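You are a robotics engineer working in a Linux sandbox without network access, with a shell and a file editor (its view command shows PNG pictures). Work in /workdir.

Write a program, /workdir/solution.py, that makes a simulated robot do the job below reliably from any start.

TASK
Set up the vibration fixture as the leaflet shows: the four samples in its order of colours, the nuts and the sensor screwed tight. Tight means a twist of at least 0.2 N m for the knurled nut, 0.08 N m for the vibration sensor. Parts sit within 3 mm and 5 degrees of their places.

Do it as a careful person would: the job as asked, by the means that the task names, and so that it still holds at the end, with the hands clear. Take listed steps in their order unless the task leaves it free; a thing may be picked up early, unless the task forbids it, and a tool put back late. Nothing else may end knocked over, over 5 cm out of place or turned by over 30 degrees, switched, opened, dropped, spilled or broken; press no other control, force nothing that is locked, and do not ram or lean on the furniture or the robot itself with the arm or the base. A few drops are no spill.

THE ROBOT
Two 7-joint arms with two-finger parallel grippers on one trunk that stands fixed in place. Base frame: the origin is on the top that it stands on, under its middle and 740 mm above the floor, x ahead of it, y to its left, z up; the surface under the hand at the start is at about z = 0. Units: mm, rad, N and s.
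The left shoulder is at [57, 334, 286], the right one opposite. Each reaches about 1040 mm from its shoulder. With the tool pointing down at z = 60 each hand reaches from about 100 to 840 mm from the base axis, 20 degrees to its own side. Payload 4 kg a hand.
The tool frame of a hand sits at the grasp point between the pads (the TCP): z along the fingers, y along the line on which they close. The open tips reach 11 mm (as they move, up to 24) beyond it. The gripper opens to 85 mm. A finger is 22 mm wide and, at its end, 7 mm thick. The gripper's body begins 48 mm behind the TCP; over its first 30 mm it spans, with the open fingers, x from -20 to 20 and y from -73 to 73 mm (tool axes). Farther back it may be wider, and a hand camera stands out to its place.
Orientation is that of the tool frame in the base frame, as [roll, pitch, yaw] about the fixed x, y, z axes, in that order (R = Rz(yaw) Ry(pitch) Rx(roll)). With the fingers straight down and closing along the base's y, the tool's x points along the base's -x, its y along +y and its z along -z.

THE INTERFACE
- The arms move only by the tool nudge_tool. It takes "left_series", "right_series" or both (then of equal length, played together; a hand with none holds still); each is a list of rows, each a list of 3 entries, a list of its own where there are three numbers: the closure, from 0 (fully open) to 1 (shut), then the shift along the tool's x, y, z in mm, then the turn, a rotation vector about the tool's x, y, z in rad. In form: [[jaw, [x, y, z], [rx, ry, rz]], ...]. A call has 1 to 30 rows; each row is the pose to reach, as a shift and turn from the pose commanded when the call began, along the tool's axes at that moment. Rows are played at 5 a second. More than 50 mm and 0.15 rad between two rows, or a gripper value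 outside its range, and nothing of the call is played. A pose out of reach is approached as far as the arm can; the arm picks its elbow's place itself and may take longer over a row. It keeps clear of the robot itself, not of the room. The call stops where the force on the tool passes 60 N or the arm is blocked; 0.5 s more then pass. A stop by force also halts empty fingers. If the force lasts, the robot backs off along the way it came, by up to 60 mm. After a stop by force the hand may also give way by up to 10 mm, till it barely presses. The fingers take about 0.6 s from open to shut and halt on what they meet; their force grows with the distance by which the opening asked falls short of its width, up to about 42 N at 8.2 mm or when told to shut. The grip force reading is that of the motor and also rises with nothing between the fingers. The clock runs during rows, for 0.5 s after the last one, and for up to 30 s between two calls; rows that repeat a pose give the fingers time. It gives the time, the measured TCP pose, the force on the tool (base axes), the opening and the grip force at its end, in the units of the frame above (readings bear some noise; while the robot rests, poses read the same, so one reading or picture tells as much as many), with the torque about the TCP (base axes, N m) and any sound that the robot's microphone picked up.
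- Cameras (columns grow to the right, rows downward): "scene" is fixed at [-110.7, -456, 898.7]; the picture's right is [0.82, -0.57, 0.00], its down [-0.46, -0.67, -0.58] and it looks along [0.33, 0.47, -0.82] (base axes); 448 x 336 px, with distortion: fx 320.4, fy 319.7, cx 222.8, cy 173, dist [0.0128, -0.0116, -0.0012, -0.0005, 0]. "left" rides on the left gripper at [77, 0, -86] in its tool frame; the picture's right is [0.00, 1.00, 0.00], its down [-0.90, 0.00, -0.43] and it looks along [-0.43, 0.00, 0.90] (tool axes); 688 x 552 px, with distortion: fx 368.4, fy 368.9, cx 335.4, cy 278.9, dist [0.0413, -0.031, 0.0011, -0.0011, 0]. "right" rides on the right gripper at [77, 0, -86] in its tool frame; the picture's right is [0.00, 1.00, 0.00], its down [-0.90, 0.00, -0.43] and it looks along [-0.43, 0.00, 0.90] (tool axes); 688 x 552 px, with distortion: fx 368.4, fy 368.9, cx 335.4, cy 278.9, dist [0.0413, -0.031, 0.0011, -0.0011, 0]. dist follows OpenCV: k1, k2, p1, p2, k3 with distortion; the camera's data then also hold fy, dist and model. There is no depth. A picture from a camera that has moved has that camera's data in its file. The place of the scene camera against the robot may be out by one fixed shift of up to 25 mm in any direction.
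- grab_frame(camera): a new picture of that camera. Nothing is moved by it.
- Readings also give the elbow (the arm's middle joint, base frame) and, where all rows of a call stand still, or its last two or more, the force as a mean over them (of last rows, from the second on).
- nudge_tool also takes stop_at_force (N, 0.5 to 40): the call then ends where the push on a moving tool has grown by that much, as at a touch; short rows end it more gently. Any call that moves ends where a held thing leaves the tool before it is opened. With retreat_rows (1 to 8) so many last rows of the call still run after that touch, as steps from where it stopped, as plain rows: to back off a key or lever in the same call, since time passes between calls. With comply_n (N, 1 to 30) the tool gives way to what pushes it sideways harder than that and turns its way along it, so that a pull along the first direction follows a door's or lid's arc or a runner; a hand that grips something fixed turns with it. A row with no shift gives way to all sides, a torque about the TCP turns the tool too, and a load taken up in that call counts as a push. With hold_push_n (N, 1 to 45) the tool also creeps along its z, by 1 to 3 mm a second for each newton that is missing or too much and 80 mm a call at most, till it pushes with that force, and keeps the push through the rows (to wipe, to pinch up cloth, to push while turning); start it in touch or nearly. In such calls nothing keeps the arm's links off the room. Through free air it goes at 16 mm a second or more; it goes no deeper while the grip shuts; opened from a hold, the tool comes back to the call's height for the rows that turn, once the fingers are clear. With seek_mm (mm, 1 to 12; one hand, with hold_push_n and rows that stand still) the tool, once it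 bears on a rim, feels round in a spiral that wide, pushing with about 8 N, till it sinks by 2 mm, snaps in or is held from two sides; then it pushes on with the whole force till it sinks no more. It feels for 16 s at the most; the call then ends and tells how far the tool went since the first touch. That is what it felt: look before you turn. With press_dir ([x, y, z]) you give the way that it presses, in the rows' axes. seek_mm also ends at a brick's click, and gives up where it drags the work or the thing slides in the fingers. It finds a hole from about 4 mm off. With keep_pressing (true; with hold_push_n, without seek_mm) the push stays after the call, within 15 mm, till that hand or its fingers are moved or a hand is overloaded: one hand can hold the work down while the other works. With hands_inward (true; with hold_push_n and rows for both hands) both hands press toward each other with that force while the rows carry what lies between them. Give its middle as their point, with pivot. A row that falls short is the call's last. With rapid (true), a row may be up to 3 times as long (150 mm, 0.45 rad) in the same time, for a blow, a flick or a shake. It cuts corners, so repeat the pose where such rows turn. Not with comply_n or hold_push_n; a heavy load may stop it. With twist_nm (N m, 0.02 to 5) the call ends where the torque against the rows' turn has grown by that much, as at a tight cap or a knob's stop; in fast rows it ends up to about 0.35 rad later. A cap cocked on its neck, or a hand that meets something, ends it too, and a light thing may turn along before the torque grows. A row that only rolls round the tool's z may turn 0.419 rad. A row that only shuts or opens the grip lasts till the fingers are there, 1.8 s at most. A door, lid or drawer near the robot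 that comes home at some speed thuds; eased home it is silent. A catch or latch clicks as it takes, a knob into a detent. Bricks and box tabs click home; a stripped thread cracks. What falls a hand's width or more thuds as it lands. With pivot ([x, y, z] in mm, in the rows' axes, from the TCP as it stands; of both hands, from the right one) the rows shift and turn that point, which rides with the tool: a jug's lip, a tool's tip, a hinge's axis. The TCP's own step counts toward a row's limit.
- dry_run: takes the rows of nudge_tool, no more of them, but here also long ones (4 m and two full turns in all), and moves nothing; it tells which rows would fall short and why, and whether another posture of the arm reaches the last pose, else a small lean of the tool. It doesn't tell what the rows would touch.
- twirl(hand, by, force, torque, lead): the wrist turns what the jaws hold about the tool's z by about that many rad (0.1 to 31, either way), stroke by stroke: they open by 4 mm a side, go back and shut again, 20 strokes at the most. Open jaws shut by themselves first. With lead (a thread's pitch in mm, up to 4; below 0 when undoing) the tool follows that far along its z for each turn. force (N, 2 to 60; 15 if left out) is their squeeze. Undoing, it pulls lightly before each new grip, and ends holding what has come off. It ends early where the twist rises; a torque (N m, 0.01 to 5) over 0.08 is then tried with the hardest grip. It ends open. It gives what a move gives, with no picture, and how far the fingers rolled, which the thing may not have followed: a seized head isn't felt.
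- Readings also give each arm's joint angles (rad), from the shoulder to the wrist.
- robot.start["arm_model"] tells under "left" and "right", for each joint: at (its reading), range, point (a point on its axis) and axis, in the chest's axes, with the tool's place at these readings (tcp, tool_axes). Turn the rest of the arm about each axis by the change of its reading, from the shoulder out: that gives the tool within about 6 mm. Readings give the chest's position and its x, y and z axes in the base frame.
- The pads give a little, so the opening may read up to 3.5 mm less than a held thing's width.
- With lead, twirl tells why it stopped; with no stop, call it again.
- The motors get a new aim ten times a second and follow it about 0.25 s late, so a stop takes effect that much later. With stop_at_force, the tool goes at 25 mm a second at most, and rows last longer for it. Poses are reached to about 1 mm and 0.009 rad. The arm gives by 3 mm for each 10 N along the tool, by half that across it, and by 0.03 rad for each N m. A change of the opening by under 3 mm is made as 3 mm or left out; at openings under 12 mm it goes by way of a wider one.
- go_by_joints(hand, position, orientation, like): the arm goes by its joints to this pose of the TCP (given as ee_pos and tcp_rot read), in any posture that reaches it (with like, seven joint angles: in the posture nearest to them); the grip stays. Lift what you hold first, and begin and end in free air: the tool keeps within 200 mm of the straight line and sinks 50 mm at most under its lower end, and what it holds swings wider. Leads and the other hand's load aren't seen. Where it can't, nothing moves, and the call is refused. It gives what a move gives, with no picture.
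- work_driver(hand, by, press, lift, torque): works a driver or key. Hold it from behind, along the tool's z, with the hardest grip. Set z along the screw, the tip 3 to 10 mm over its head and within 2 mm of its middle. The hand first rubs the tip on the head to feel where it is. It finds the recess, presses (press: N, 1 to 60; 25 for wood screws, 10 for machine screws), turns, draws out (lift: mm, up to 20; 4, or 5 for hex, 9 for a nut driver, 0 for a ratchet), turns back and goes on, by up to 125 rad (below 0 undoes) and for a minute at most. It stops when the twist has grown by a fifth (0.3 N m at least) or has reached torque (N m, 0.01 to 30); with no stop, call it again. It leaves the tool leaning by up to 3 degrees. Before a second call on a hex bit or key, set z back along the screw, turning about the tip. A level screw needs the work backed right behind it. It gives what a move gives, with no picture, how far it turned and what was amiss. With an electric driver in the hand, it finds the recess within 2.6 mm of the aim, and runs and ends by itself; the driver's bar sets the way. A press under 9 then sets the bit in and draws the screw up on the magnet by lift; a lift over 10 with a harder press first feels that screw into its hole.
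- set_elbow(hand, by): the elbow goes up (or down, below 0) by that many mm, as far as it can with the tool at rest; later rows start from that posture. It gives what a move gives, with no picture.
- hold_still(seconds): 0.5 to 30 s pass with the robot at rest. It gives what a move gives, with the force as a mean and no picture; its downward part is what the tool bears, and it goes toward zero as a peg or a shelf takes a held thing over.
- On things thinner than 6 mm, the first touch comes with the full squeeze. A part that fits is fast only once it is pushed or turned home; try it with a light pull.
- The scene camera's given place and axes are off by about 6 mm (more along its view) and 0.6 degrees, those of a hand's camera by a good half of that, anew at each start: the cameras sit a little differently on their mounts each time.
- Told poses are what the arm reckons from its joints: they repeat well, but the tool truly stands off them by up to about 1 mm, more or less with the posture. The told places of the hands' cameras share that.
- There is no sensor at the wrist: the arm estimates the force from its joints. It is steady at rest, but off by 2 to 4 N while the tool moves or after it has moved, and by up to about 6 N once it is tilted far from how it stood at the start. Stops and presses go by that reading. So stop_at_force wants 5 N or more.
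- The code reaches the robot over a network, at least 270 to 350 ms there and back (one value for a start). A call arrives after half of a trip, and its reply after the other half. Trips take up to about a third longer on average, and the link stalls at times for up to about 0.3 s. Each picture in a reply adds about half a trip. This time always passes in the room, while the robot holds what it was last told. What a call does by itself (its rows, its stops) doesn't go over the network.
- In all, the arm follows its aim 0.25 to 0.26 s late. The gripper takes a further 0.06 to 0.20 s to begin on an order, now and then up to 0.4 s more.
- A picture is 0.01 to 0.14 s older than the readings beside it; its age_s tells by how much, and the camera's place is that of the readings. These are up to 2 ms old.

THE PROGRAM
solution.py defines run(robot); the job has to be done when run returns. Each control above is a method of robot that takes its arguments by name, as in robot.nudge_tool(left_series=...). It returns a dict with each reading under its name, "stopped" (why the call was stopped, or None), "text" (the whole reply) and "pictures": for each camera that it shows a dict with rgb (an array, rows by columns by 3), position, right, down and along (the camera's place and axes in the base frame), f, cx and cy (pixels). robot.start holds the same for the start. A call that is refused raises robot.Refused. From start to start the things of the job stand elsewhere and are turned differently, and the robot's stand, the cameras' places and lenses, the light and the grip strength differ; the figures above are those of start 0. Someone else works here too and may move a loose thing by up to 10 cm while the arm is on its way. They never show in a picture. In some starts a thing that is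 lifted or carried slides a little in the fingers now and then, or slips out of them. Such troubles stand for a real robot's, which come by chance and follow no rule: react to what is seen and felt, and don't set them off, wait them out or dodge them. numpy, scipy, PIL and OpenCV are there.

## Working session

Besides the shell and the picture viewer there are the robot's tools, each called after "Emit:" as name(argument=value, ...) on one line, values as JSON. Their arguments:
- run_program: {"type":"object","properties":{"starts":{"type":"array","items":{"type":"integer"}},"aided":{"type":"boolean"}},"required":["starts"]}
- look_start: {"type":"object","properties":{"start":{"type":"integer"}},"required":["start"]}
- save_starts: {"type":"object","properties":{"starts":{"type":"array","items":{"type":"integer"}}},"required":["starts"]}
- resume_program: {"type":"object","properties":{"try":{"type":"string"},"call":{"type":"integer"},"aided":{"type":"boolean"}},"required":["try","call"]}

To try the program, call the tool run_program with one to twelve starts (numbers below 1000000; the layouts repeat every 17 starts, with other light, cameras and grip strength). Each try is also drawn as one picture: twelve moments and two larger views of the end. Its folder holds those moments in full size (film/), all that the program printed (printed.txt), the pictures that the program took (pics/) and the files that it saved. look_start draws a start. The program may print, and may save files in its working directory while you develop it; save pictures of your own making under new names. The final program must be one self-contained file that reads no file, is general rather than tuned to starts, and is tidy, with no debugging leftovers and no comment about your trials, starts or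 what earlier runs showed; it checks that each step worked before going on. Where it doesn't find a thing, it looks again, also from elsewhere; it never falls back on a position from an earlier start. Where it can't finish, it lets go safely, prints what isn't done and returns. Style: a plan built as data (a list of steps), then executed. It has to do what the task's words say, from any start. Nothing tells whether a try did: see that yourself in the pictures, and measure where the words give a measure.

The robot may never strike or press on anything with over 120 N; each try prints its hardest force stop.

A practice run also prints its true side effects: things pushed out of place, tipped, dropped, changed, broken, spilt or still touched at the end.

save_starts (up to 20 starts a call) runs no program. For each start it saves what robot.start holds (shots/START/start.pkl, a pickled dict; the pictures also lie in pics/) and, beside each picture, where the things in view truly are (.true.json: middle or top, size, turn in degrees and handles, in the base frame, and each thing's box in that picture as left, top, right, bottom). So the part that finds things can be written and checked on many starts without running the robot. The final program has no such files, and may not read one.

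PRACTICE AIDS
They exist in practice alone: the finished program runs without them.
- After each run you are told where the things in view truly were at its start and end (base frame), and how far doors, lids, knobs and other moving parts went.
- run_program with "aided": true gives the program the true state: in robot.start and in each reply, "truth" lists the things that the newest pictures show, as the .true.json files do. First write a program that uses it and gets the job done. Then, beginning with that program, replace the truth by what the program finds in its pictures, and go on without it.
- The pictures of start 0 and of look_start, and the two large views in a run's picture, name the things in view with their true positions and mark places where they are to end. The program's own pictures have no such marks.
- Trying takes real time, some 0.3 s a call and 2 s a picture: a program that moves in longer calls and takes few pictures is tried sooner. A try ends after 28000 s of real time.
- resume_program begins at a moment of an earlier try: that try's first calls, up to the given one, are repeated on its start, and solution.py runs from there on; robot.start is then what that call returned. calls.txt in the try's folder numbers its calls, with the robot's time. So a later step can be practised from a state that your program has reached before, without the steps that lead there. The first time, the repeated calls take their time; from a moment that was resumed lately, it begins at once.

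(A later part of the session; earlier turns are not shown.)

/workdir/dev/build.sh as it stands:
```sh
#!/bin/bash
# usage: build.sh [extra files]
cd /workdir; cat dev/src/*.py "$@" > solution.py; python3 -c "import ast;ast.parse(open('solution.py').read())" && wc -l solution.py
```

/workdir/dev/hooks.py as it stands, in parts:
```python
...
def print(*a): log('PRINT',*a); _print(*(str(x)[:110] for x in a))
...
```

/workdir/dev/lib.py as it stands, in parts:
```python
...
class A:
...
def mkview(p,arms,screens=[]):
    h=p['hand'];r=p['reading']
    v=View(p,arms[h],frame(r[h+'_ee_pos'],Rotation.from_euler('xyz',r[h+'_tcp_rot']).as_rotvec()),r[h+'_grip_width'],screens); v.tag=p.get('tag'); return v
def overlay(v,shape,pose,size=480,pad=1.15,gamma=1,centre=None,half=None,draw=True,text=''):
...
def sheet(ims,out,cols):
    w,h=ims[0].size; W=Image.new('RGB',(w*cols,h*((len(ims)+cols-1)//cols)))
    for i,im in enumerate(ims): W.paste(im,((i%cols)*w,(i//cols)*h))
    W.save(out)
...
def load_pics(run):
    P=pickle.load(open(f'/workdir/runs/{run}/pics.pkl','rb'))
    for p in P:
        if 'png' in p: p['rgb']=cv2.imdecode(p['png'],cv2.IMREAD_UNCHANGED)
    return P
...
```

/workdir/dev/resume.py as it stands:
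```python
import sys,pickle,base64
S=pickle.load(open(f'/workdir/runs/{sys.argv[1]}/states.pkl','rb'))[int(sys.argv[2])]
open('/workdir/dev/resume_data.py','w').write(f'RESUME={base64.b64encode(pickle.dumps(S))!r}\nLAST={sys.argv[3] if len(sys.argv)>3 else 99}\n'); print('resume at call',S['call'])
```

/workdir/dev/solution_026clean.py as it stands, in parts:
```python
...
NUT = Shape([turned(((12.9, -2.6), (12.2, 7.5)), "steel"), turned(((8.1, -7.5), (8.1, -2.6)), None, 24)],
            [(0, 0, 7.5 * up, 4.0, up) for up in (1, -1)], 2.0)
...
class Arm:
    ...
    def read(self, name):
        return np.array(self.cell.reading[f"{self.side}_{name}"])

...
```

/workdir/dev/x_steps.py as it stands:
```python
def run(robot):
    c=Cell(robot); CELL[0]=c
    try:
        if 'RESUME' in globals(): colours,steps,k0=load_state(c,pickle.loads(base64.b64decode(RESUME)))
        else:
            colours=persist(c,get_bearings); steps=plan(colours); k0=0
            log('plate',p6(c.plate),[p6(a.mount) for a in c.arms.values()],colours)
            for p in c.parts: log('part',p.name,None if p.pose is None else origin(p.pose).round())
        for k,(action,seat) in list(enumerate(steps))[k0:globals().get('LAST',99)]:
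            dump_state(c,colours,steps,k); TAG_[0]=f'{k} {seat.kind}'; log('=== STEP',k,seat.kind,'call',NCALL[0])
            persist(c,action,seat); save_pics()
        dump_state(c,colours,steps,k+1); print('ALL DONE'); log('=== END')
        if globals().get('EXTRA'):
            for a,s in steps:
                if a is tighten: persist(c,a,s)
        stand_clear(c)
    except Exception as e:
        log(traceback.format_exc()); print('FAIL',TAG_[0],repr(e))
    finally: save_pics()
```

Emit:
resume_program(try="026_start6", call=136, aided=true)

```text
start 6: the program ran to its end; ended at 534 s after 109 calls; force stops 0; side effects: none; picture: runs/029_start6/film.png
truly, at the start (base frame, mm): vee saddle middle [671.0, 289.0, 10.0], turned -32.0 degrees; clamp bar middle [488.0, 300.0, 6.0], turned -25.0 degrees; vee saddle middle [396.0, 267.0, 10.0], turned -51.0 degrees; clamp bar middle [708.0, 405.0, 6.0], turned -57.0 degrees; red mated pair middle [-71.0, -182.0, 13.0], turned 32.0 degrees; blue mated pair middle [151.0, 235.0, 13.0], turned -131.0 degrees; white mated pair middle [109.0, -65.0, 13.0], turned 172.0 degrees; green mated pair middle [-53.0, 120.0, 13.0], turned 116.0 degrees; sensor block middle [353.0, 6.0, 14.0], turned 28.0 degrees; lot tag middle [123.0, -222.0, 31.0], turned -154.0 degrees; knurled nut middle [106.0, 104.0, 8.0], turned 130.0 degrees; knurled nut middle [20.0, 239.0, 8.0], turned -173.0 degrees; knurled nut middle [280.0, -159.0, 8.0], turned 133.0 degrees; vibration sensor middle [48.0, -137.0, 9.0], turned -30.0 degrees; leaflet middle [527.0, -46.0, 133.0], turned -128.0 degrees
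truly, at the end (base frame, mm): vee saddle middle [296.0, 128.0, 28.0], turned -135.0 degrees; clamp bar middle [488.0, 300.0, 6.0], turned -25.0 degrees; vee saddle middle [341.0, 84.0, 28.0], turned -135.0 degrees; clamp bar middle [708.0, 405.0, 6.0], turned -57.0 degrees; red mated pair middle [-71.0, -182.0, 13.0], turned 32.0 degrees; blue mated pair middle [151.0, 235.0, 13.0], turned -131.0 degrees; white mated pair middle [109.0, -65.0, 13.0], turned 172.0 degrees; green mated pair middle [-53.0, 120.0, 13.0], turned 116.0 degrees; sensor block middle [353.0, 6.0, 14.0], turned 28.0 degrees; lot tag middle [123.0, -222.0, 31.0], turned -154.0 degrees; knurled nut middle [106.0, 104.0, 8.0], turned 130.0 degrees; knurled nut middle [20.0, 239.0, 8.0], turned -173.0 degrees; knurled nut middle [280.0, -159.0, 8.0], turned 133.0 degrees; vibration sensor middle [48.0, -137.0, 9.0], turned -30.0 degrees
ALL DONE
```

```bash
cd /workdir; grep -E "STEP|> take|> put_down|TROUBLE|PRINT|HEAP" runs/029_start6/log.txt | cut -c1-160; python3 dev/resume.py 026_start9 0 2 && dev/build.sh dev/hooks.py dev/resume_data.py dev/x_steps.py
```

```text
[  184] === STEP 0 saddle call 136
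[  252] > take right saddle [288. 104.  28.] grip (np.float64(20.0), 0.0)
[  269] > put_down [698.94 221.1   14.56] [ 25.28  33.01 101.18]
[  297] > take right saddle [397. 268.  10.] grip 0
[  334] === STEP 1 saddle call 218
[  335] > take left saddle [693. 222.  10.] grip 0
[  376] PRINT ALL DONE
resume at call 110
2432 solution.py
```

Emit:
resume_program(try="026_start9", call=110, aided=true)

```text
start 9: the program ran to its end; ended at 569 s after 154 calls; force stops 0; side effects: none; picture: runs/030_start9/film.png
truly, at the start (base frame, mm): vee saddle middle [297.0, 217.0, 10.0], turned -8.0 degrees; clamp bar middle [240.0, 355.0, 6.0], turned -4.0 degrees; vee saddle middle [314.0, 296.0, 10.0], turned -3.0 degrees; clamp bar middle [352.0, 498.0, 6.0], turned -79.0 degrees; red mated pair middle [107.0, -187.0, 13.0], turned 119.0 degrees; blue mated pair middle [25.0, -256.0, 13.0], turned -90.0 degrees; white mated pair middle [199.0, -365.0, 13.0], turned -67.0 degrees; green mated pair middle [538.0, -132.0, 13.0], turned 73.0 degrees; sensor block middle [261.0, -261.0, 14.0], turned -129.0 degrees; lot tag middle [398.0, -342.0, 31.0], turned -89.0 degrees; knurled nut middle [494.0, -218.0, 8.0], turned -81.0 degrees; knurled nut middle [334.0, -271.0, 8.0], turned 124.0 degrees; knurled nut middle [275.0, -141.0, 8.0], turned 79.0 degrees; vibration sensor middle [151.0, 25.0, 9.0], turned -108.0 degrees; leaflet middle [547.0, 138.0, 133.0], turned -88.0 degrees; tag holder middle [398.0, -342.0, 12.0], turned -89.0 degrees
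truly, at the end (base frame, mm): vee saddle middle [268.0, 50.0, 28.0], turned 90.0 degrees; clamp bar middle [240.0, 355.0, 6.0], turned -4.0 degrees; vee saddle middle [332.0, 51.0, 28.0], turned 90.0 degrees; clamp bar middle [352.0, 498.0, 6.0], turned -79.0 degrees; red mated pair middle [107.0, -187.0, 13.0], turned 119.0 degrees; blue mated pair middle [25.0, -256.0, 13.0], turned -90.0 degrees; white mated pair middle [199.0, -365.0, 13.0], turned -67.0 degrees; sensor block middle [261.0, -261.0, 14.0], turned -129.0 degrees; lot tag middle [398.0, -342.0, 31.0], turned -89.0 degrees; knurled nut middle [334.0, -271.0, 8.0], turned 124.0 degrees; knurled nut middle [121.0, 93.0, 8.0], turned 93.0 degrees; knurled nut middle [275.0, -141.0, 8.0], turned 79.0 degrees; vibration sensor middle [151.0, 25.0, 9.0], turned -108.0 degrees
ALL DONE
```

```bash
cd /workdir && dev/build.sh dev/hooks.py dev/x_steps.py; rm -rf runs/02[0-3]_*/pics runs/01*_*/pics 2>/dev/null; df -h /workdir | tail -1
```

```text
2430 solution.py
/dev/vda        252G  4.8G   77G   6% /
```

Emit:
run_program(starts=[105,107,109,111,112,113,115,117], aided=true)

```text
start 105: the program ran to its end; ended at 2607 s after 1080 calls; force stops 0; side effects: none; picture: runs/031_start105/film.png
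truly, at the start (base frame, mm): vee saddle middle [197.0, 234.0, 10.0], turned 11.0 degrees; clamp bar middle [241.0, 361.0, 6.0], turned -8.0 degrees; vee saddle middle [394.0, 171.0, 10.0], turned -80.0 degrees; clamp bar middle [409.0, 475.0, 6.0], turned 153.0 degrees; red mated pair middle [189.0, -363.0, 13.0], turned 72.0 degrees; blue mated pair middle [147.0, 44.0, 13.0], turned 46.0 degrees; white mated pair middle [24.0, -171.0, 13.0], turned 62.0 degrees; green mated pair middle [174.0, -176.0, 13.0], turned 170.0 degrees; sensor block middle [436.0, -205.0, 14.0], turned 31.0 degrees; lot tag middle [379.0, -353.0, 31.0], turned -82.0 degrees; knurled nut middle [424.0, -65.0, 8.0], turned 10.0 degrees; knurled nut middle [326.0, -151.0, 8.0], turned 20.0 degrees; knurled nut middle [366.0, -211.0, 8.0], turned -106.0 degrees; knurled nut middle [332.0, -282.0, 8.0], turned 18.0 degrees; vibration sensor middle [321.0, -85.0, 9.0], turned 30.0 degrees; leaflet middle [577.0, 117.0, 133.0], turned -90.0 degrees
truly, at the end (base frame, mm): vee saddle middle [332.0, 51.0, 28.0], turned 90.0 degrees; clamp bar middle [267.0, 50.0, 55.0], turned -90.0 degrees; vee saddle middle [268.0, 51.0, 28.0], turned -90.0 degrees; clamp bar middle [333.0, 50.0, 55.0], turned 90.0 degrees; red mated pair middle [300.0, 114.0, 40.0], turned -90.0 degrees; blue mated pair middle [300.0, 72.0, 40.0], turned 90.0 degrees; white mated pair middle [300.0, 30.0, 40.0], turned 90.0 degrees; green mated pair middle [301.0, -12.0, 40.0], turned -90.0 degrees; sensor block middle [214.0, 95.0, 32.0], turned 91.0 degrees; lot tag middle [210.0, 1.0, 41.0], turned -90.0 degrees; knurled nut middle [332.0, 146.0, 69.0], turned -28.0 degrees; knurled nut middle [268.0, 146.0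, 69.0], turned -35.0 degrees; knurled nut middle [268.0, -46.0, 69.0], turned -166.0 degrees; knurled nut middle [332.0, -46.0, 69.0], turned -20.0 degrees; vibration sensor middle [214.0, 95.0, 55.0], turned 118.0 degrees
Mishap: the bar was not between the fingers as it should be
Mishap: the sensor was not between the fingers as it should be
ALL DONE

start 107: the program ran to its end; ended at 2590 s after 1075 calls; force stops 0; side effects: none; picture: runs/031_start107/film.png
truly, at the start (base frame, mm): vee saddle middle [189.0, 212.0, 10.0], turned 178.0 degrees; clamp bar middle [320.0, 346.0, 6.0], turned -1.0 degrees; vee saddle middle [271.0, 285.0, 10.0], turned -1.0 degrees; clamp bar middle [228.0, 445.0, 6.0], turned -165.0 degrees; red mated pair middle [277.0, -201.0, 13.0], turned -16.0 degrees; blue mated pair middle [33.0, -177.0, 13.0], turned -40.0 degrees; white mated pair middle [482.0, -281.0, 13.0], turned -176.0 degrees; green mated pair middle [382.0, -395.0, 13.0], turned -72.0 degrees; sensor block middle [405.0, 137.0, 14.0], turned 154.0 degrees; lot tag middle [390.0, -300.0, 31.0], turned -80.0 degrees; knurled nut middle [406.0, -91.0, 8.0], turned 107.0 degrees; knurled nut middle [77.0, -25.0, 8.0], turned -82.0 degrees; knurled nut middle [116.0, 36.0, 8.0], turned 28.0 degrees; knurled nut middle [253.0, -315.0, 8.0], turned 115.0 degrees; vibration sensor middle [137.0, -263.0, 9.0], turned 55.0 degrees; leaflet middle [559.0, 65.0, 133.0], turned -89.0 degrees
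truly, at the end (base frame, mm): vee saddle middle [332.0, 51.0, 28.0], turned 90.0 degrees; clamp bar middle [332.0, 51.0, 55.0], turned 90.0 degrees; vee saddle middle [268.0, 51.0, 28.0], turned -90.0 degrees; clamp bar middle [267.0, 50.0, 55.0], turned 90.0 degrees; red mated pair middle [300.0, 114.0, 40.0], turned 90.0 degrees; blue mated pair middle [301.0, 72.0, 40.0], turned 90.0 degrees; white mated pair middle [300.0, 30.0, 40.0], turned 90.0 degrees; green mated pair middle [301.0, -12.0, 40.0], turned -90.0 degrees; sensor block middle [214.0, 95.0, 32.0], turned 91.0 degrees; knurled nut middle [332.0, 146.0, 69.0], turned 66.0 degrees; knurled nut middle [268.0, -46.0, 69.0], turned -117.0 degrees; knurled nut middle [268.0, 146.0, 69.0], turned 62.0 degrees; vibration sensor middle [214.0, 95.0, 55.0], turned 61.0 degrees
ALL DONE

start 109: the program ran to its end; ended at 1989 s after 940 calls; force stops 0; side effects: none; picture: runs/031_start109/film.png
truly, at the start (base frame, mm): vee saddle middle [234.0, 208.0, 10.0], turned -163.0 degrees; clamp bar middle [327.0, 333.0, 6.0], turned 0.0 degrees; vee saddle middle [321.0, 293.0, 10.0], turned 0.0 degrees; clamp bar middle [286.0, 486.0, 6.0], turned -161.0 degrees; red mated pair middle [252.0, -180.0, 13.0], turned -11.0 degrees; blue mated pair middle [214.0, -314.0, 13.0], turned 142.0 degrees; white mated pair middle [280.0, -435.0, 13.0], turned 97.0 degrees; green mated pair middle [355.0, -170.0, 13.0], turned -75.0 degrees; sensor block middle [428.0, 115.0, 14.0], turned 58.0 degrees; lot tag middle [337.0, -297.0, 31.0], turned -63.0 degrees; knurled nut middle [404.0, -31.0, 8.0], turned 132.0 degrees; knurled nut middle [116.0, -60.0, 8.0], turned -40.0 degrees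; knurled nut middle [-7.0, -259.0, 8.0], turned -30.0 degrees; knurled nut middle [401.0, -87.0, 8.0], turned 100.0 degrees; vibration sensor middle [406.0, -334.0, 9.0], turned 137.0 degrees; leaflet middle [574.0, 142.0, 133.0], turned -88.0 degrees
truly, at the end (base frame, mm): vee saddle middle [332.0, 51.0, 28.0], turned 90.0 degrees; clamp bar middle [331.0, 50.0, 55.0], turned 90.0 degrees; vee saddle middle [268.0, 51.0, 28.0], turned 90.0 degrees; clamp bar middle [267.0, 50.0, 55.0], turned 90.0 degrees; red mated pair middle [300.0, 114.0, 40.0], turned 90.0 degrees; blue mated pair middle [301.0, 72.0, 40.0], turned 90.0 degrees; white mated pair middle [300.0, 30.0, 40.0], turned 90.0 degrees; green mated pair middle [300.0, -12.0, 40.0], turned -90.0 degrees; sensor block middle [214.0, 95.0, 32.0], turned 91.0 degrees; lot tag middle [210.0, 0.0, 41.0], turned -91.0 degrees; knurled nut middle [268.0, 146.0, 69.0], turned 36.0 degrees; knurled nut middle [332.0, -46.0, 69.0], turned -80.0 degrees; knurled nut middle [268.0, -46.0, 69.0], turned -98.0 degrees; knurled nut middle [332.0, 146.0, 69.0], turned 54.0 degrees; vibration sensor middle [214.0, 95.0, 55.0], turned -179.0 degrees
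ALL DONE

start 111: the program ran to its end; ended at 2193 s after 1051 calls; force stops 0; side effects: none; picture: runs/031_start111/film.png
truly, at the start (base frame, mm): vee saddle middle [297.0, 217.0, 10.0], turned -8.0 degrees; clamp bar middle [240.0, 355.0, 6.0], turned -4.0 degrees; vee saddle middle [314.0, 296.0, 10.0], turned -3.0 degrees; clamp bar middle [352.0, 498.0, 6.0], turned -79.0 degrees; red mated pair middle [107.0, -187.0, 13.0], turned 119.0 degrees; blue mated pair middle [25.0, -256.0, 13.0], turned -90.0 degrees; white mated pair middle [199.0, -365.0, 13.0], turned -67.0 degrees; green mated pair middle [538.0, -132.0, 13.0], turned 73.0 degrees; sensor block middle [261.0, -261.0, 14.0], turned -129.0 degrees; lot tag middle [398.0, -342.0, 31.0], turned -89.0 degrees; knurled nut middle [494.0, -218.0, 8.0], turned -81.0 degrees; knurled nut middle [334.0, -271.0, 8.0], turned 124.0 degrees; knurled nut middle [121.0, 93.0, 8.0], turned 93.0 degrees; knurled nut middle [275.0, -141.0, 8.0], turned 79.0 degrees; vibration sensor middle [151.0, 25.0, 9.0], turned -108.0 degrees; leaflet middle [547.0, 138.0, 133.0], turned -88.0 degrees
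truly, at the end (base frame, mm): vee saddle middle [332.0, 50.0, 28.0], turned -90.0 degrees; clamp bar middle [268.0, 50.0, 55.0], turned -90.0 degrees; vee saddle middle [268.0, 51.0, 28.0], turned 90.0 degrees; clamp bar middle [332.0, 50.0, 55.0], turned -90.0 degrees; red mated pair middle [301.0, 114.0, 40.0], turned 90.0 degrees; blue mated pair middle [301.0, 71.0, 40.0], turned -90.0 degrees; white mated pair middle [301.0, 30.0, 40.0], turned -90.0 degrees; green mated pair middle [300.0, -12.0, 40.0], turned 90.0 degrees; sensor block middle [214.0, 94.0, 32.0], turned 91.0 degrees; lot tag middle [210.0, 0.0, 41.0], turned -90.0 degrees; knurled nut middle [332.0, -46.0, 69.0], turned -108.0 degrees; knurled nut middle [268.0, 146.0, 69.0], turned 35.0 degrees; knurled nut middle [268.0, -46.0, 69.0], turned -7.0 degrees; knurled nut middle [332.0, 146.0, 69.0], turned 38.0 degrees; vibration sensor middle [214.0, 94.0, 55.0], turned 60.0 degrees
Mishap: the left arm stopped in row 6 (left hand): the held thing left the tool; the commanded pose is now the
Mishap: the block was not between the fingers as it should be
ALL DONE

start 112: the program ran to its end; ended at 2071 s after 952 calls; force stops 0; side effects: none; picture: runs/031_start112/film.png
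truly, at the start (base frame, mm): vee saddle middle [359.0, 223.0, 10.0], turned -172.0 degrees; clamp bar middle [366.0, 378.0, 6.0], turned 174.0 degrees; vee saddle middle [326.0, 314.0, 10.0], turned 3.0 degrees; clamp bar middle [191.0, 503.0, 6.0], turned -39.0 degrees; red mated pair middle [145.0, -432.0, 13.0], turned -66.0 degrees; blue mated pair middle [324.0, -131.0, 13.0], turned -66.0 degrees; white mated pair middle [117.0, -169.0, 13.0], turned -172.0 degrees; green mated pair middle [351.0, -282.0, 13.0], turned -177.0 degrees; sensor block middle [417.0, -102.0, 14.0], turned -103.0 degrees; lot tag middle [519.0, -281.0, 31.0], turned -84.0 degrees; knurled nut middle [408.0, 136.0, 8.0], turned 82.0 degrees; knurled nut middle [157.0, -66.0, 8.0], turned 15.0 degrees; knurled nut middle [152.0, -311.0, 8.0], turned -156.0 degrees; knurled nut middle [363.0, -397.0, 8.0], turned -39.0 degrees; vibration sensor middle [437.0, -180.0, 9.0], turned 74.0 degrees; leaflet middle [592.0, 177.0, 133.0], turned -90.0 degrees
truly, at the end (base frame, mm): vee saddle middle [269.0, 51.0, 28.0], turned -90.0 degrees; clamp bar middle [332.0, 50.0, 55.0], turned 90.0 degrees; vee saddle middle [332.0, 51.0, 28.0], turned 90.0 degrees; clamp bar middle [268.0, 50.0, 55.0], turned -90.0 degrees; red mated pair middle [300.0, 114.0, 40.0], turned 90.0 degrees; blue mated pair middle [301.0, 72.0, 40.0], turned -90.0 degrees; white mated pair middle [301.0, 30.0, 40.0], turned -90.0 degrees; green mated pair middle [300.0, -12.0, 40.0], turned -90.0 degrees; lot tag middle [210.0, 1.0, 41.0], turned -90.0 degrees; knurled nut middle [332.0, 146.0, 69.0], turned -13.0 degrees; knurled nut middle [268.0, -46.0, 69.0], turned 160.0 degrees; knurled nut middle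 [332.0, -46.0, 69.0], turned -47.0 degrees
ALL DONE

start 113: the program ran to its end; ended at 2458 s after 1102 calls; force stops 0; side effects: none; picture: runs/031_start113/film.png
truly, at the start (base frame, mm): vee saddle middle [249.0, 236.0, 10.0], turned 9.0 degrees; clamp bar middle [274.0, 423.0, 6.0], turned 161.0 degrees; vee saddle middle [300.0, 309.0, 10.0], turned 8.0 degrees; clamp bar middle [424.0, 99.0, 6.0], turned 87.0 degrees; red mated pair middle [411.0, -102.0, 13.0], turned 3.0 degrees; blue mated pair middle [132.0, 32.0, 13.0], turned -4.0 degrees; white mated pair middle [228.0, -373.0, 13.0], turned 35.0 degrees; green mated pair middle [294.0, -201.0, 13.0], turned -22.0 degrees; sensor block middle [180.0, -199.0, 14.0], turned -152.0 degrees; lot tag middle [450.0, -261.0, 31.0], turned -111.0 degrees; knurled nut middle [205.0, -267.0, 8.0], turned -105.0 degrees; knurled nut middle [33.0, -163.0, 8.0], turned -175.0 degrees; knurled nut middle [405.0, -379.0, 8.0], turned 67.0 degrees; knurled nut middle [70.0, -108.0, 8.0], turned 132.0 degrees; vibration sensor middle [197.0, -111.0, 9.0], turned -173.0 degrees; leaflet middle [574.0, 130.0, 133.0], turned -90.0 degrees
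truly, at the end (base frame, mm): vee saddle middle [332.0, 51.0, 28.0], turned -90.0 degrees; clamp bar middle [268.0, 50.0, 55.0], turned 90.0 degrees; vee saddle middle [268.0, 51.0, 28.0], turned 90.0 degrees; clamp bar middle [331.0, 50.0, 55.0], turned 90.0 degrees; red mated pair middle [300.0, 114.0, 40.0], turned 90.0 degrees; blue mated pair middle [300.0, 72.0, 40.0], turned -90.0 degrees; white mated pair middle [300.0, 30.0, 40.0], turned 90.0 degrees; green mated pair middle [301.0, -12.0, 40.0], turned -90.0 degrees; sensor block middle [214.0, 95.0, 32.0], turned -88.0 degrees; lot tag middle [211.0, 0.0, 41.0], turned -90.0 degrees; knurled nut middle [268.0, -46.0, 69.0], turned -47.0 degrees; knurled nut middle [332.0, 146.0, 69.0], turned 178.0 degrees; knurled nut middle [332.0, -46.0, 69.0], turned 44.0 degrees; knurled nut middle [268.0, 146.0, 69.0], turned 89.0 degrees; vibration sensor middle [214.0, 95.0, 55.0], turned 63.0 degrees
Mishap: the left arm stopped in row 6 (left hand): the held thing left the tool; the commanded pose is now the
Mishap: the left arm stopped in row 6 (left hand): the held thing left the tool; the commanded pose is now the
Mishap: the left arm stopped in row 6 (left hand): the held thing left the tool; the commanded pose is now the
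Mishap: the nut is no longer where it was
Mishap: the nut is no longer where it was
Mishap: the nut was not between the fingers as it should be
Mishap: the nut was not between the fingers as it should be
Mishap: the nut is no longer where it was
ALL DONE

start 115: the program ran to its end; ended at 1981 s after 936 calls; force stops 0; side effects: none; picture: runs/031_start115/film.png
truly, at the start (base frame, mm): vee saddle middle [226.0, 212.0, 10.0], turned 180.0 degrees; clamp bar middle [333.0, 352.0, 6.0], turned -4.0 degrees; vee saddle middle [241.0, 285.0, 10.0], turned -10.0 degrees; clamp bar middle [244.0, 475.0, 6.0], turned 17.0 degrees; red mated pair middle [470.0, -237.0, 13.0], turned 169.0 degrees; blue mated pair middle [210.0, -399.0, 13.0], turned 54.0 degrees; white mated pair middle [237.0, -275.0, 13.0], turned 55.0 degrees; green mated pair middle [484.0, -391.0, 13.0], turned 55.0 degrees; sensor block middle [129.0, 6.0, 14.0], turned -169.0 degrees; lot tag middle [392.0, -257.0, 31.0], turned -96.0 degrees; knurled nut middle [147.0, -78.0, 8.0], turned 142.0 degrees; knurled nut middle [399.0, -56.0, 8.0], turned 55.0 degrees; knurled nut middle [236.0, -132.0, 8.0], turned -50.0 degrees; knurled nut middle [394.0, -156.0, 8.0], turned -119.0 degrees; vibration sensor middle [409.0, 173.0, 9.0], turned 78.0 degrees; leaflet middle [573.0, 136.0, 133.0], turned -92.0 degrees
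truly, at the end (base frame, mm): vee saddle middle [268.0, 51.0, 28.0], turned 90.0 degrees; clamp bar middle [268.0, 50.0, 55.0], turned -90.0 degrees; vee saddle middle [332.0, 51.0, 28.0], turned -90.0 degrees; clamp bar middle [331.0, 50.0, 55.0], turned -90.0 degrees; red mated pair middle [301.0, 114.0, 40.0], turned -90.0 degrees; blue mated pair middle [301.0, 72.0, 40.0], turned -90.0 degrees; white mated pair middle [301.0, 30.0, 40.0], turned 90.0 degrees; green mated pair middle [302.0, -12.0, 40.0], turned 90.0 degrees; sensor block middle [214.0, 95.0, 32.0], turned -88.0 degrees; lot tag middle [211.0, 0.0, 41.0], turned -90.0 degrees; knurled nut middle [332.0, 146.0, 69.0], turned 118.0 degrees; knurled nut middle [268.0, 146.0, 69.0], turned -45.0 degrees; knurled nut middle [332.0, -46.0, 69.0], turned -84.0 degrees; knurled nut middle [268.0, -46.0, 69.0], turned 158.0 degrees; vibration sensor middle [214.0, 95.0, 55.0], turned -179.0 degrees
ALL DONE

start 117: the program ran to its end; ended at 2747 s after 1246 calls; force stops 0; side effects: none; picture: runs/031_start117/film.png
truly, at the start (base frame, mm): vee saddle middle [304.0, 356.0, 10.0], turned -156.0 degrees; clamp bar middle [206.0, 180.0, 6.0], turned 5.0 degrees; vee saddle middle [260.0, 86.0, 10.0], turned -9.0 degrees; clamp bar middle [328.0, 249.0, 6.0], turned 170.0 degrees; red mated pair middle [-5.0, -196.0, 13.0], turned -124.0 degrees; blue mated pair middle [177.0, -446.0, 13.0], turned 99.0 degrees; white mated pair middle [316.0, -573.0, 13.0], turned -141.0 degrees; green mated pair middle [198.0, -350.0, 13.0], turned -117.0 degrees; sensor block middle [423.0, -301.0, 14.0], turned 166.0 degrees; lot tag middle [317.0, -446.0, 31.0], turned -63.0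 degrees; knurled nut middle [86.0, -111.0, 8.0], turned -176.0 degrees; knurled nut middle [143.0, -538.0, 8.0], turned 41.0 degrees; knurled nut middle [399.0, -362.0, 8.0], turned -43.0 degrees; knurled nut middle [359.0, -267.0, 8.0], turned -88.0 degrees; vibration sensor middle [-21.0, -330.0, 9.0], turned -146.0 degrees; leaflet middle [492.0, -26.0, 133.0], turned -91.0 degrees
truly, at the end (base frame, mm): vee saddle middle [218.0, -99.0, 28.0], turned 90.0 degrees; clamp bar middle [217.0, -100.0, 55.0], turned 90.0 degrees; vee saddle middle [282.0, -99.0, 28.0], turned 90.0 degrees; clamp bar middle [282.0, -100.0, 55.0], turned 90.0 degrees; red mated pair middle [251.0, -36.0, 40.0], turned -90.0 degrees; blue mated pair middle [249.0, -78.0, 40.0], turned 90.0 degrees; white mated pair middle [250.0, -120.0, 40.0], turned -90.0 degrees; green mated pair middle [251.0, -162.0, 40.0], turned -90.0 degrees; sensor block middle [164.0, -55.0, 32.0], turned 92.0 degrees; lot tag middle [161.0, -149.0, 41.0], turned 90.0 degrees; knurled nut middle [282.0, -196.0, 69.0], turned -100.0 degrees; knurled nut middle [218.0, -196.0, 69.0], turned 179.0 degrees; knurled nut middle [282.0, -4.0, 69.0], turned 30.0 degrees; knurled nut middle [218.0, -4.0, 69.0], turned -139.0 degrees; vibration sensor middle [164.0, -55.0, 55.0], turned 2.0 degrees
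Mishap: the saddle was not between the fingers as it should be
Mishap: the nut can't be taken as planned
Mishap: the right arm stopped in row 6 (right hand): the held thing left the tool; the commanded pose is now t
Mishap: the nut was not between the fingers as it should be
Mishap: the nut is no longer where it was
Mishap: the left hand finds no way to [ -63. -313.   77.]
Mishap: the left hand finds no way to [ -63. -313.   77.]
Mishap: the sensor is no longer where it was
Mishap: the tag does not go home
Mishap: the tag does not go home
ALL DONE
```

```bash
cd /workdir; for r in 113 117; do echo == $r; grep -nE "STEP|> take|> put_down|TROUBLE take|PRINT|HEAP|SEARCH|go_over" runs/031_start$r/log.txt | cut -c1-150 | awk '/STEP/{hdr=$0; buf=""; bad=0; next} {buf=buf"\n"$0} /PRINT Mishap/{ if(hdr!=""){print hdr; hdr=""}; print buf; buf=""}' | grep -v '^$' | grep -v "SEARCH \[('red"; done; grep -c go_over runs/031_*/log.txt
```

```text
== 113
416:[  908] === STEP 7 bar call 263
418:[  908] > take left bar [274. 425.   6.] grip 0
436:[  931] PRINT Mishap: the left arm stopped in row 6 (left hand): the held thing left the tool; the commanded pose is now the measured one
448:[  945]   SEARCH [('bar', [281.0, 355.0, 6.0])]
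450:[  945] > take left bar [281. 355.   6.] grip 0
465:[  964] < TROUBLE take the left arm stopped in row 6 (left hand): the held thing left the tool; the commanded pose is now the measured one
466:[  964] PRINT Mishap: the left arm stopped in row 6 (left hand): the held thing left the tool; the commanded pose is now the measured one
660:[ 1291] === STEP 13 nut call 401
662:[ 1292] > take left nut [ 205. -267.    8.] grip 0
675:[ 1310] < TROUBLE take the left arm stopped in row 6 (left hand): the held thing left the tool; the commanded pose is now the measured one
676:[ 1310] PRINT Mishap: the left arm stopped in row 6 (left hand): the held thing left the tool; the commanded pose is now the measured one
927:[ 1810] === STEP 15 nut call 564
929:[ 1815] > take left nut [ 274. -376.    8.] grip 7
957:[ 1852] > put_down [371.4  359.95  12.84] [ 57.   76.3 -57. ]
971:[ 1887] > take left nut [371. 360.  13.] grip 1
990:[ 1915]   SEARCH [('nut', [380.0, 362.0, 13.0])]
991:[ 1915] < TROUBLE take the nut is no longer where it was
992:[ 1915] PRINT Mishap: the nut is no longer where it was
997:[ 1924] > take left nut [380. 362.  13.] grip 1
1021:[ 1948] > put_down [291.08 280.27  11.16] [-23.44  42.92  53.94]
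1034:[ 1973] > take left nut [291. 280.  11.] grip 0
1047:[ 1978] < TROUBLE take the nut is no longer where it was
1048:[ 1978] PRINT Mishap: the nut is no longer where it was
1053:[ 1988] > take left nut [290. 271.   8.] grip 9
1072:[ 2006] < TROUBLE take the nut was not between the fingers as it should be
1073:[ 2006] PRINT Mishap: the nut was not between the fingers as it should be
1084:[ 2017]   SEARCH [('nut', [279.0, 261.0, 8.0])]
1086:[ 2024] > take right nut [279. 261.   8.] grip 9
1112:[ 2063] < TROUBLE take the nut was not between the fingers as it should be
1113:[ 2063] PRINT Mishap: the nut was not between the fingers as it should be
1129:[ 2075]   SEARCH [('nut', [293.0, 268.0, 8.0])]
1131:[ 2075] > take right nut [293. 268.   8.] grip 0
1144:[ 2079] < TROUBLE take the nut is no longer where it was
1145:[ 2080] PRINT Mishap: the nut is no longer where it was
== 117
107:[  473] === STEP 0 saddle call 119
109:[  474] > take right saddle [259.  87.  10.] grip 0
122:[  494] < TROUBLE take the saddle was not between the fingers as it should be
123:[  494] PRINT Mishap: the saddle was not between the fingers as it should be
957:[ 1950] === STEP 15 nut call 609
959:[ 1953] > take right nut [ 143. -538.    8.] grip 3
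979:[ 1983] > put_down [239.37 130.37  11.16] [-23.44  42.92  53.94]
999:[ 2016] > take left nut [239. 130.  11.] grip 0
1015:[ 2030] < TROUBLE take the nut can't be taken as planned
1016:[ 2030] PRINT Mishap: the nut can't be taken as planned
1021:[ 2037] > take right nut [233. 132.  11.] grip 3
1043:[ 2067] < TROUBLE take the right arm stopped in row 6 (right hand): the held thing left the tool; the commanded pose is now the measured one
1044:[ 2067] PRINT Mishap: the right arm stopped in row 6 (right hand): the held thing left the tool; the commanded pose is now the measured one
1058:[ 2079]   SEARCH [('nut', [231.0, 106.0, 8.0])]
1060:[ 2088] > take right nut [231. 106.   8.] grip 9
1079:[ 2113] < TROUBLE take the nut was not between the fingers as it should be
1080:[ 2113] PRINT Mishap: the nut was not between the fingers as it should be
1095:[ 2124]   SEARCH [('nut', [246.0, 103.0, 8.0])]
1097:[ 2124] > take left nut [246. 103.   8.] grip 0
1113:[ 2140] < TROUBLE take the nut is no longer where it was
1114:[ 2140] PRINT Mishap: the nut is no longer where it was
1636:[ 3297] === STEP 25 sensor call 991
1638:[ 3304] > take left sensor [ -21. -327.   10.] grip 10
1650:[ 3323] < TROUBLE take the left hand finds no way to [ -63. -313.   77.]
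1651:[ 3323] PRINT Mishap: the left hand finds no way to [ -63. -313.   77.]
1654:[ 3332] > take left sensor [ -21. -327.   10.] grip 30
1661:[ 3348] < TROUBLE take the left hand finds no way to [ -63. -313.   77.]
1662:[ 3348] PRINT Mishap: the left hand finds no way to [ -63. -313.   77.]
1665:[ 3357] > take left sensor [ -21. -327.   10.] grip 8
1674:[ 3372] < TROUBLE take the sensor is no longer where it was
1675:[ 3372] PRINT Mishap: the sensor is no longer where it was
1876:[ 3668] === STEP 27 tag call 1132
1878:[ 3668] > take right tag [ 315. -446.   30.] grip 0
1979:[ 3813] PRINT Mishap: the tag does not go home
2064:[ 3945] PRINT Mishap: the tag does not go home
runs/031_start105/log.txt:0
runs/031_start107/log.txt:0
runs/031_start109/log.txt:0
runs/031_start111/log.txt:0
runs/031_start112/log.txt:0
runs/031_start113/log.txt:0
runs/031_start115/log.txt:0
runs/031_start117/log.txt:0
```

```bash
cd /workdir && sed -n 927,1150p runs/031_start113/log.txt | grep -vE "nudge [lr][0-9]+  t=|set_e|dry|recover|fit NUT" | cut -c1-190 | sed 's/ F \[.*w / w /'; cat > dev/t.py <<'E'
exec(open('dev/lib.py').read())
P=load_pics('031_start113')
for i,p in enumerate(P):
    if p['tag'].startswith('15 ') and p['call']<740: print(i,p['call'],[(np.round(t['centre']).tolist(),t['tilt'],t['yaw']) for t in p['truth'] or [] if 'nut' in t['name'] and abs(t['centre'][2]-69)>3])
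E
python3 dev/t.py
```

```text
[ 1810] === STEP 15 nut call 564
[ 1815]   move cost 18.9 stop True 6s
[ 1815] > take left nut [ 274. -376.    8.] grip 7
[ 1837] 572 PIC 132 left
[ 1838]     sure nut 0.92 moved 0.4
[ 1838]     sure nut 0.84 moved 1.1
[ 1838]     sure nut 0.69 moved 5.5
[ 1838]     sure nut 0.42 moved 6.4
[ 1838]     sure nut 0.90 moved 0.4
[ 1843] 574 nudge l15 {'stop_at_force': 10.0} t=1207 [ 283.  -368.1   26.3] w 41.3 q [0.84, 1.285, -0.319, 0.897, -0.616, 0.953, 1.801] 
[ 1845] 575 PIC 133 left
[ 1852] 578 PIC 134 left
[ 1852]   HOLD [-3.04 -0.01  2.09] [-0.   -0.66 -0.01] true-est knurled nut [ 3.04 -0.78 -3.42] tilt 179
[ 1852] > put_down [371.4  359.95  12.84] [ 57.   76.3 -57. ]
[ 1872] 583 PIC 135 left
[ 1872]   HOLD [-3.56  0.12  2.47] [0.01 0.42 0.01] true-est knurled nut [ 2.64 -0.66 -3.26] tilt 90
[ 1877] 584 nudge l16 {'stop_at_force': 7.0} t=1230 [365.2 382.4  24.8] w 25.7 q [-0.443, 0.935, 0.529, 2.171, -1.159, 1.204, 0.105] 
[ 1881] 586 nudge l4 {'stop_at_force': 15} t=1233 [364.1 382.3  43.9] w 40.5 q  
[ 1887]   move cost 8.6 stop True 3s
[ 1887] > take left nut [371. 360.  13.] grip 1
[ 1901] 592 PIC 136 left
[ 1902]     sure nut 0.00 moved 2.0
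[ 1902]     sure nut 0.00 moved 16.8
[ 1902]     sure nut 0.00 moved 25.4
[ 1902]     sure nut 0.60 moved 8.4
[ 1902]     sure nut 0.44 moved 31.1
[ 1909] 595 PIC 137 left
[ 1915] 599 PIC 138 left
[ 1915]   SEARCH [('nut', [380.0, 362.0, 13.0])]
[ 1915] < TROUBLE take the nut is no longer where it was
[ 1915] PRINT Mishap: the nut is no longer where it was
[ 1919] 600 nudge l4 {'stop_at_force': 15} t=1267 [369.5 343.4 138.7] w 84.8 q  
[ 1924]   move cost 8.7 stop True 3s
[ 1924] > take left nut [380. 362.  13.] grip 1
[ 1933] 605 PIC 139 left
[ 1933]     sure nut 0.71 moved 1.8
[ 1933]     sure nut 0.58 moved 7.2
[ 1933]     sure nut 0.52 moved 4.3
[ 1933]     sure nut 0.72 moved 2.4
[ 1933]     sure nut 0.66 moved 23.0
[ 1939] 607 nudge l14 {'stop_at_force': 10.0} t=1284 [374.1 382.4  26.1] w 41.3 q [-0.401, 0.935, 0.557, 2.152, -1.168, 1.223, 0.087] 
[ 1941] 608 PIC 140 left
[ 1948] 611 PIC 141 left
[ 1948]   HOLD [ 0.43 -0.21 -0.7 ] [-0.01 -0.25 -0.01] true-est knurled nut [ 2.21 -0.61 -0.78] tilt 90
[ 1948] > put_down [291.08 280.27  11.16] [-23.44  42.92  53.94]
[ 1959] 615 PIC 142 left
[ 1959]   HOLD [ 0.83 -0.19 -0.69] [-0.02  0.39 -0.14] true-est knurled nut [ 1.45 -0.42 -1.55] tilt 134
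[ 1966] 616 nudge l15 {'stop_at_force': 7.0} t=1299 [295.7 280.8  35. ] w 15 (
[ 1969] 618 nudge l4 {'stop_at_force': 15} t=1303 [296.2 280.6  54.7] w 41.3 q  
[ 1973]   move cost 1.3 stop False 0s
[ 1973] > take left nut [291. 280.  11.] grip 0
[ 1977] 623 PIC 143 left
[ 1978]     sure nut 0.00 moved 4.9
[ 1978]     sure nut 0.57 moved 5.5
[ 1978]     sure nut 0.48 moved 14.6
[ 1978]     sure nut 0.00 moved 21.8
[ 1978]     sure nut 0.85 moved 10.1
[ 1978] < TROUBLE take the nut is no longer where it was
[ 1978] PRINT Mishap: the nut is no longer where it was
[ 1979] 624 nudge l4 {'stop_at_force': 15} t=1312 [317.6 320.2  95.3] w 85.3 q  
[ 1988]   move cost 18.6 stop True 7s
[ 1988] > take left nut [290. 271.   8.] grip 9
[ 1995] 628 PIC 144 left
[ 1996]     sure nut 0.86 moved 0.6
[ 1996]     sure nut 0.63 moved 8.6
[ 1996]     sure nut 0.00 moved 19.2
[ 1996]     sure nut 0.00 moved 22.5
[ 1996]     sure nut 0.87 moved 0.6
[ 2001] 630 nudge l15 {'stop_at_force': 10.0} t=1329 [300.1 281.5  27.4] w 40.8 q [-0.101, 0.911, 0.239, 1.983, -0.572, 1.121, 0.026] 
[ 2002] 631 PIC 145 left
[ 2006] < TROUBLE take the nut was not between the fingers as it should be
[ 2006] PRINT Mishap: the nut was not between the fingers as it should be
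[ 2008] 634 nudge l4 {'stop_at_force': 15} t=1335 [300.2 281.4  48. ] w 41.3 q  
[ 2016] 639 PIC 146 left
[ 2017]   SEARCH [('nut', [279.0, 261.0, 8.0])]
[ 2024]   move cost 19.3 stop True 7s
[ 2024] > take right nut [279. 261.   8.] grip 9
[ 2036] > AFRESH right [-0.95  0.34  0.15  1.12 -0.05  1.69  2.23]
[ 2044] 645 go_by  {'hand': 'right', 'position': [470.0, -230.0, 430.0]} t=1368 [ 469.8 -229.9  430.2] w 85.3 q [0.225, 0.269, -0.019, 1.148, 0.007, 
[ 2044] < afresh [ 0.23  0.27 -0.02  1.15  0.01  1.72  1.2 ]
[ 2052] 649 PIC 147 right
[ 2052]     sure nut 0.88 moved 1.1
[ 2052]     sure nut 0.62 moved 9.5
[ 2052]     sure nut 0.56 moved 19.4
[ 2052]     sure nut 0.00 moved 22.9
[ 2052]     sure nut 0.89 moved 1.1
[ 2057] 651 nudge r15 {'stop_at_force': 10.0} t=1381 [264.7 256.6  27.1] w 40.5 q [1.508, 1.028, -0.134, 1.545, 1.344, 0.911, 0.766] 
[ 2059] 652 PIC 148 right
[ 2063] < TROUBLE take the nut was not between the fingers as it should be
[ 2063] PRINT Mishap: the nut was not between the fingers as it should be
[ 2065] 655 nudge r4 {'stop_at_force': 15} t=1387 [264.5 256.3  47.8] w 41.3 q  
[ 2074] 660 PIC 149 right
[ 2075]   SEARCH [('nut', [293.0, 268.0, 8.0])]
[ 2075]   move cost 3.0 stop False 0s
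[ 2075] > take right nut [293. 268.   8.] grip 0
[ 2079] 663 PIC 150 right
[ 2079]     sure nut 0.75 moved 2.9
[ 2079]     sure nut 0.74 moved 1.7
[ 2079]     sure nut 0.62 moved 6.0
[ 2079]     sure nut 0.00 moved 7.2
[ 2079]     sure nut 0.96 moved 0.5
[ 2079] < TROUBLE take the nut is no longer where it was
[ 2080] PRINT Mishap: the nut is no longer where it was
[ 2082] 664 nudge r4 {'stop_at_force': 15} t=1402 [293.2 267.9 113.1] w 85.3 q  
[ 2090]   move cost 19.3 stop True 7s
[ 2090] > take right nut [293. 269.   8.] grip 9
132 572 [([275.0, -376.0, 8.0], 180, -160.0)]
133 575 [([275.0, -376.0, 8.0], 180, -160.0)]
134 578 [([298.0, -353.0, 60.0], 179, -160.0)]
135 583 [([362.0, 392.0, 64.0], 90, 16.0)]
136 592 [([378.0, 366.0, 13.0], 90, -163.0)]
137 595 [([378.0, 366.0, 13.0], 90, -163.0)]
138 599 [([378.0, 366.0, 13.0], 90, -163.0)]
139 605 [([378.0, 366.0, 13.0], 90, -163.0)]
140 608 [([378.0, 366.0, 13.0], 90, -163.0)]
141 611 [([370.0, 397.0, 65.0], 90, -164.0)]
142 615 [([300.0, 279.0, 76.0], 134, 97.0)]
143 623 [([289.0, 270.0, 8.0], 180, 103.0)]
144 628 [([289.0, 270.0, 8.0], 180, 103.0)]
145 631 [([289.0, 270.0, 8.0], 180, 103.0)]
146 639 [([279.0, 260.0, 8.0], 180, 101.0)]
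147 649 [([279.0, 260.0, 8.0], 180, 101.0)]
148 652 [([279.0, 260.0, 8.0], 180, 101.0)]
149 660 [([292.0, 268.0, 8.0], 180, 99.0)]
150 663 [([292.0, 268.0, 8.0], 180, 99.0)]
151 669 [([292.0, 268.0, 8.0], 180, 99.0)]
152 672 [([292.0, 268.0, 8.0], 180, 99.0)]
153 675 [([314.0, 246.0, 58.0], 179, 98.0)]
154 680 []
155 693 [([372.0, 360.0, 13.0], 90, -154.0)]
156 696 [([372.0, 360.0, 13.0], 90, -154.0)]
157 699 [([359.0, 389.0, 65.0], 90, -155.0)]
158 704 [([343.0, -172.0, 57.0], 2, -78.0)]
159 712 [([328.0, -201.0, 8.0], 0, -78.0)]
160 715 [([328.0, -201.0, 8.0], 0, -78.0)]
161 718 []
162 721 [([267.0, -46.0, 100.0], 1, 12.0)]
163 723 [([268.0, -46.0, 82.0], 0, 12.0)]
164 731 [([268.0, -46.0, 76.0], 0, -81.0)]
165 738 [([268.0, -46.0, 75.0], 0, 39.0)]
```

```bash
cd /workdir && grep -n "PIC 133" -A6 runs/031_start113/log.txt | cut -c1-150; cat > dev/t.py <<'E'
exec(open('dev/lib.py').read())
run='031_start113'
P=load_pics(run); F=pickle.load(open(f'/workdir/runs/{run}/fits.pkl','rb')); ims=[]
for i in (132,133,134,136,139,140,145,148):
    p=P[i]; a=A(p['hand']); a.mount=p['mount']; v=mkview(p,{p['hand']:a})
    f=[f for f in F if f[0]==i and f[1]=='NUT']; f=max(f,key=lambda f:f[4])
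    ims.append(overlay(v,NUT,f[3],300,1.9,text=f'{i} {f[4]:.2f}'))
sheet(ims,'dev/m1.png',4)
E
python3 dev/t.py
```

```text
948:[ 1845] 575 PIC 133 left
949-[ 1845]     fit NUT [ 0.13  0.41 -0.02] [-0.    0.    0.01] 0.68
950-[ 1847] 576 nudge l2  t=1209 [ 283.3 -368.3   26.9] F [ 4.5 -2.4  1.1] M [ 0.26  0.11 -0.68] w 25.9 q  
951-[ 1850] 577 nudge l6  t=1211 [ 306.1 -344.5   78.5] F [2.7 0.6 1.7] M [ 0.12 -0.17 -0.32] w 25.9 q  
952-[ 1852] 578 PIC 134 left
953-[ 1852]     fit NUT [-0.58 -0.09 -0.  ] [0.   0.28 0.  ] 0.69
954-[ 1852]     fit NUT [-0.1   0.02 -4.25] [-0.   -1.98  0.  ] 0.77
```

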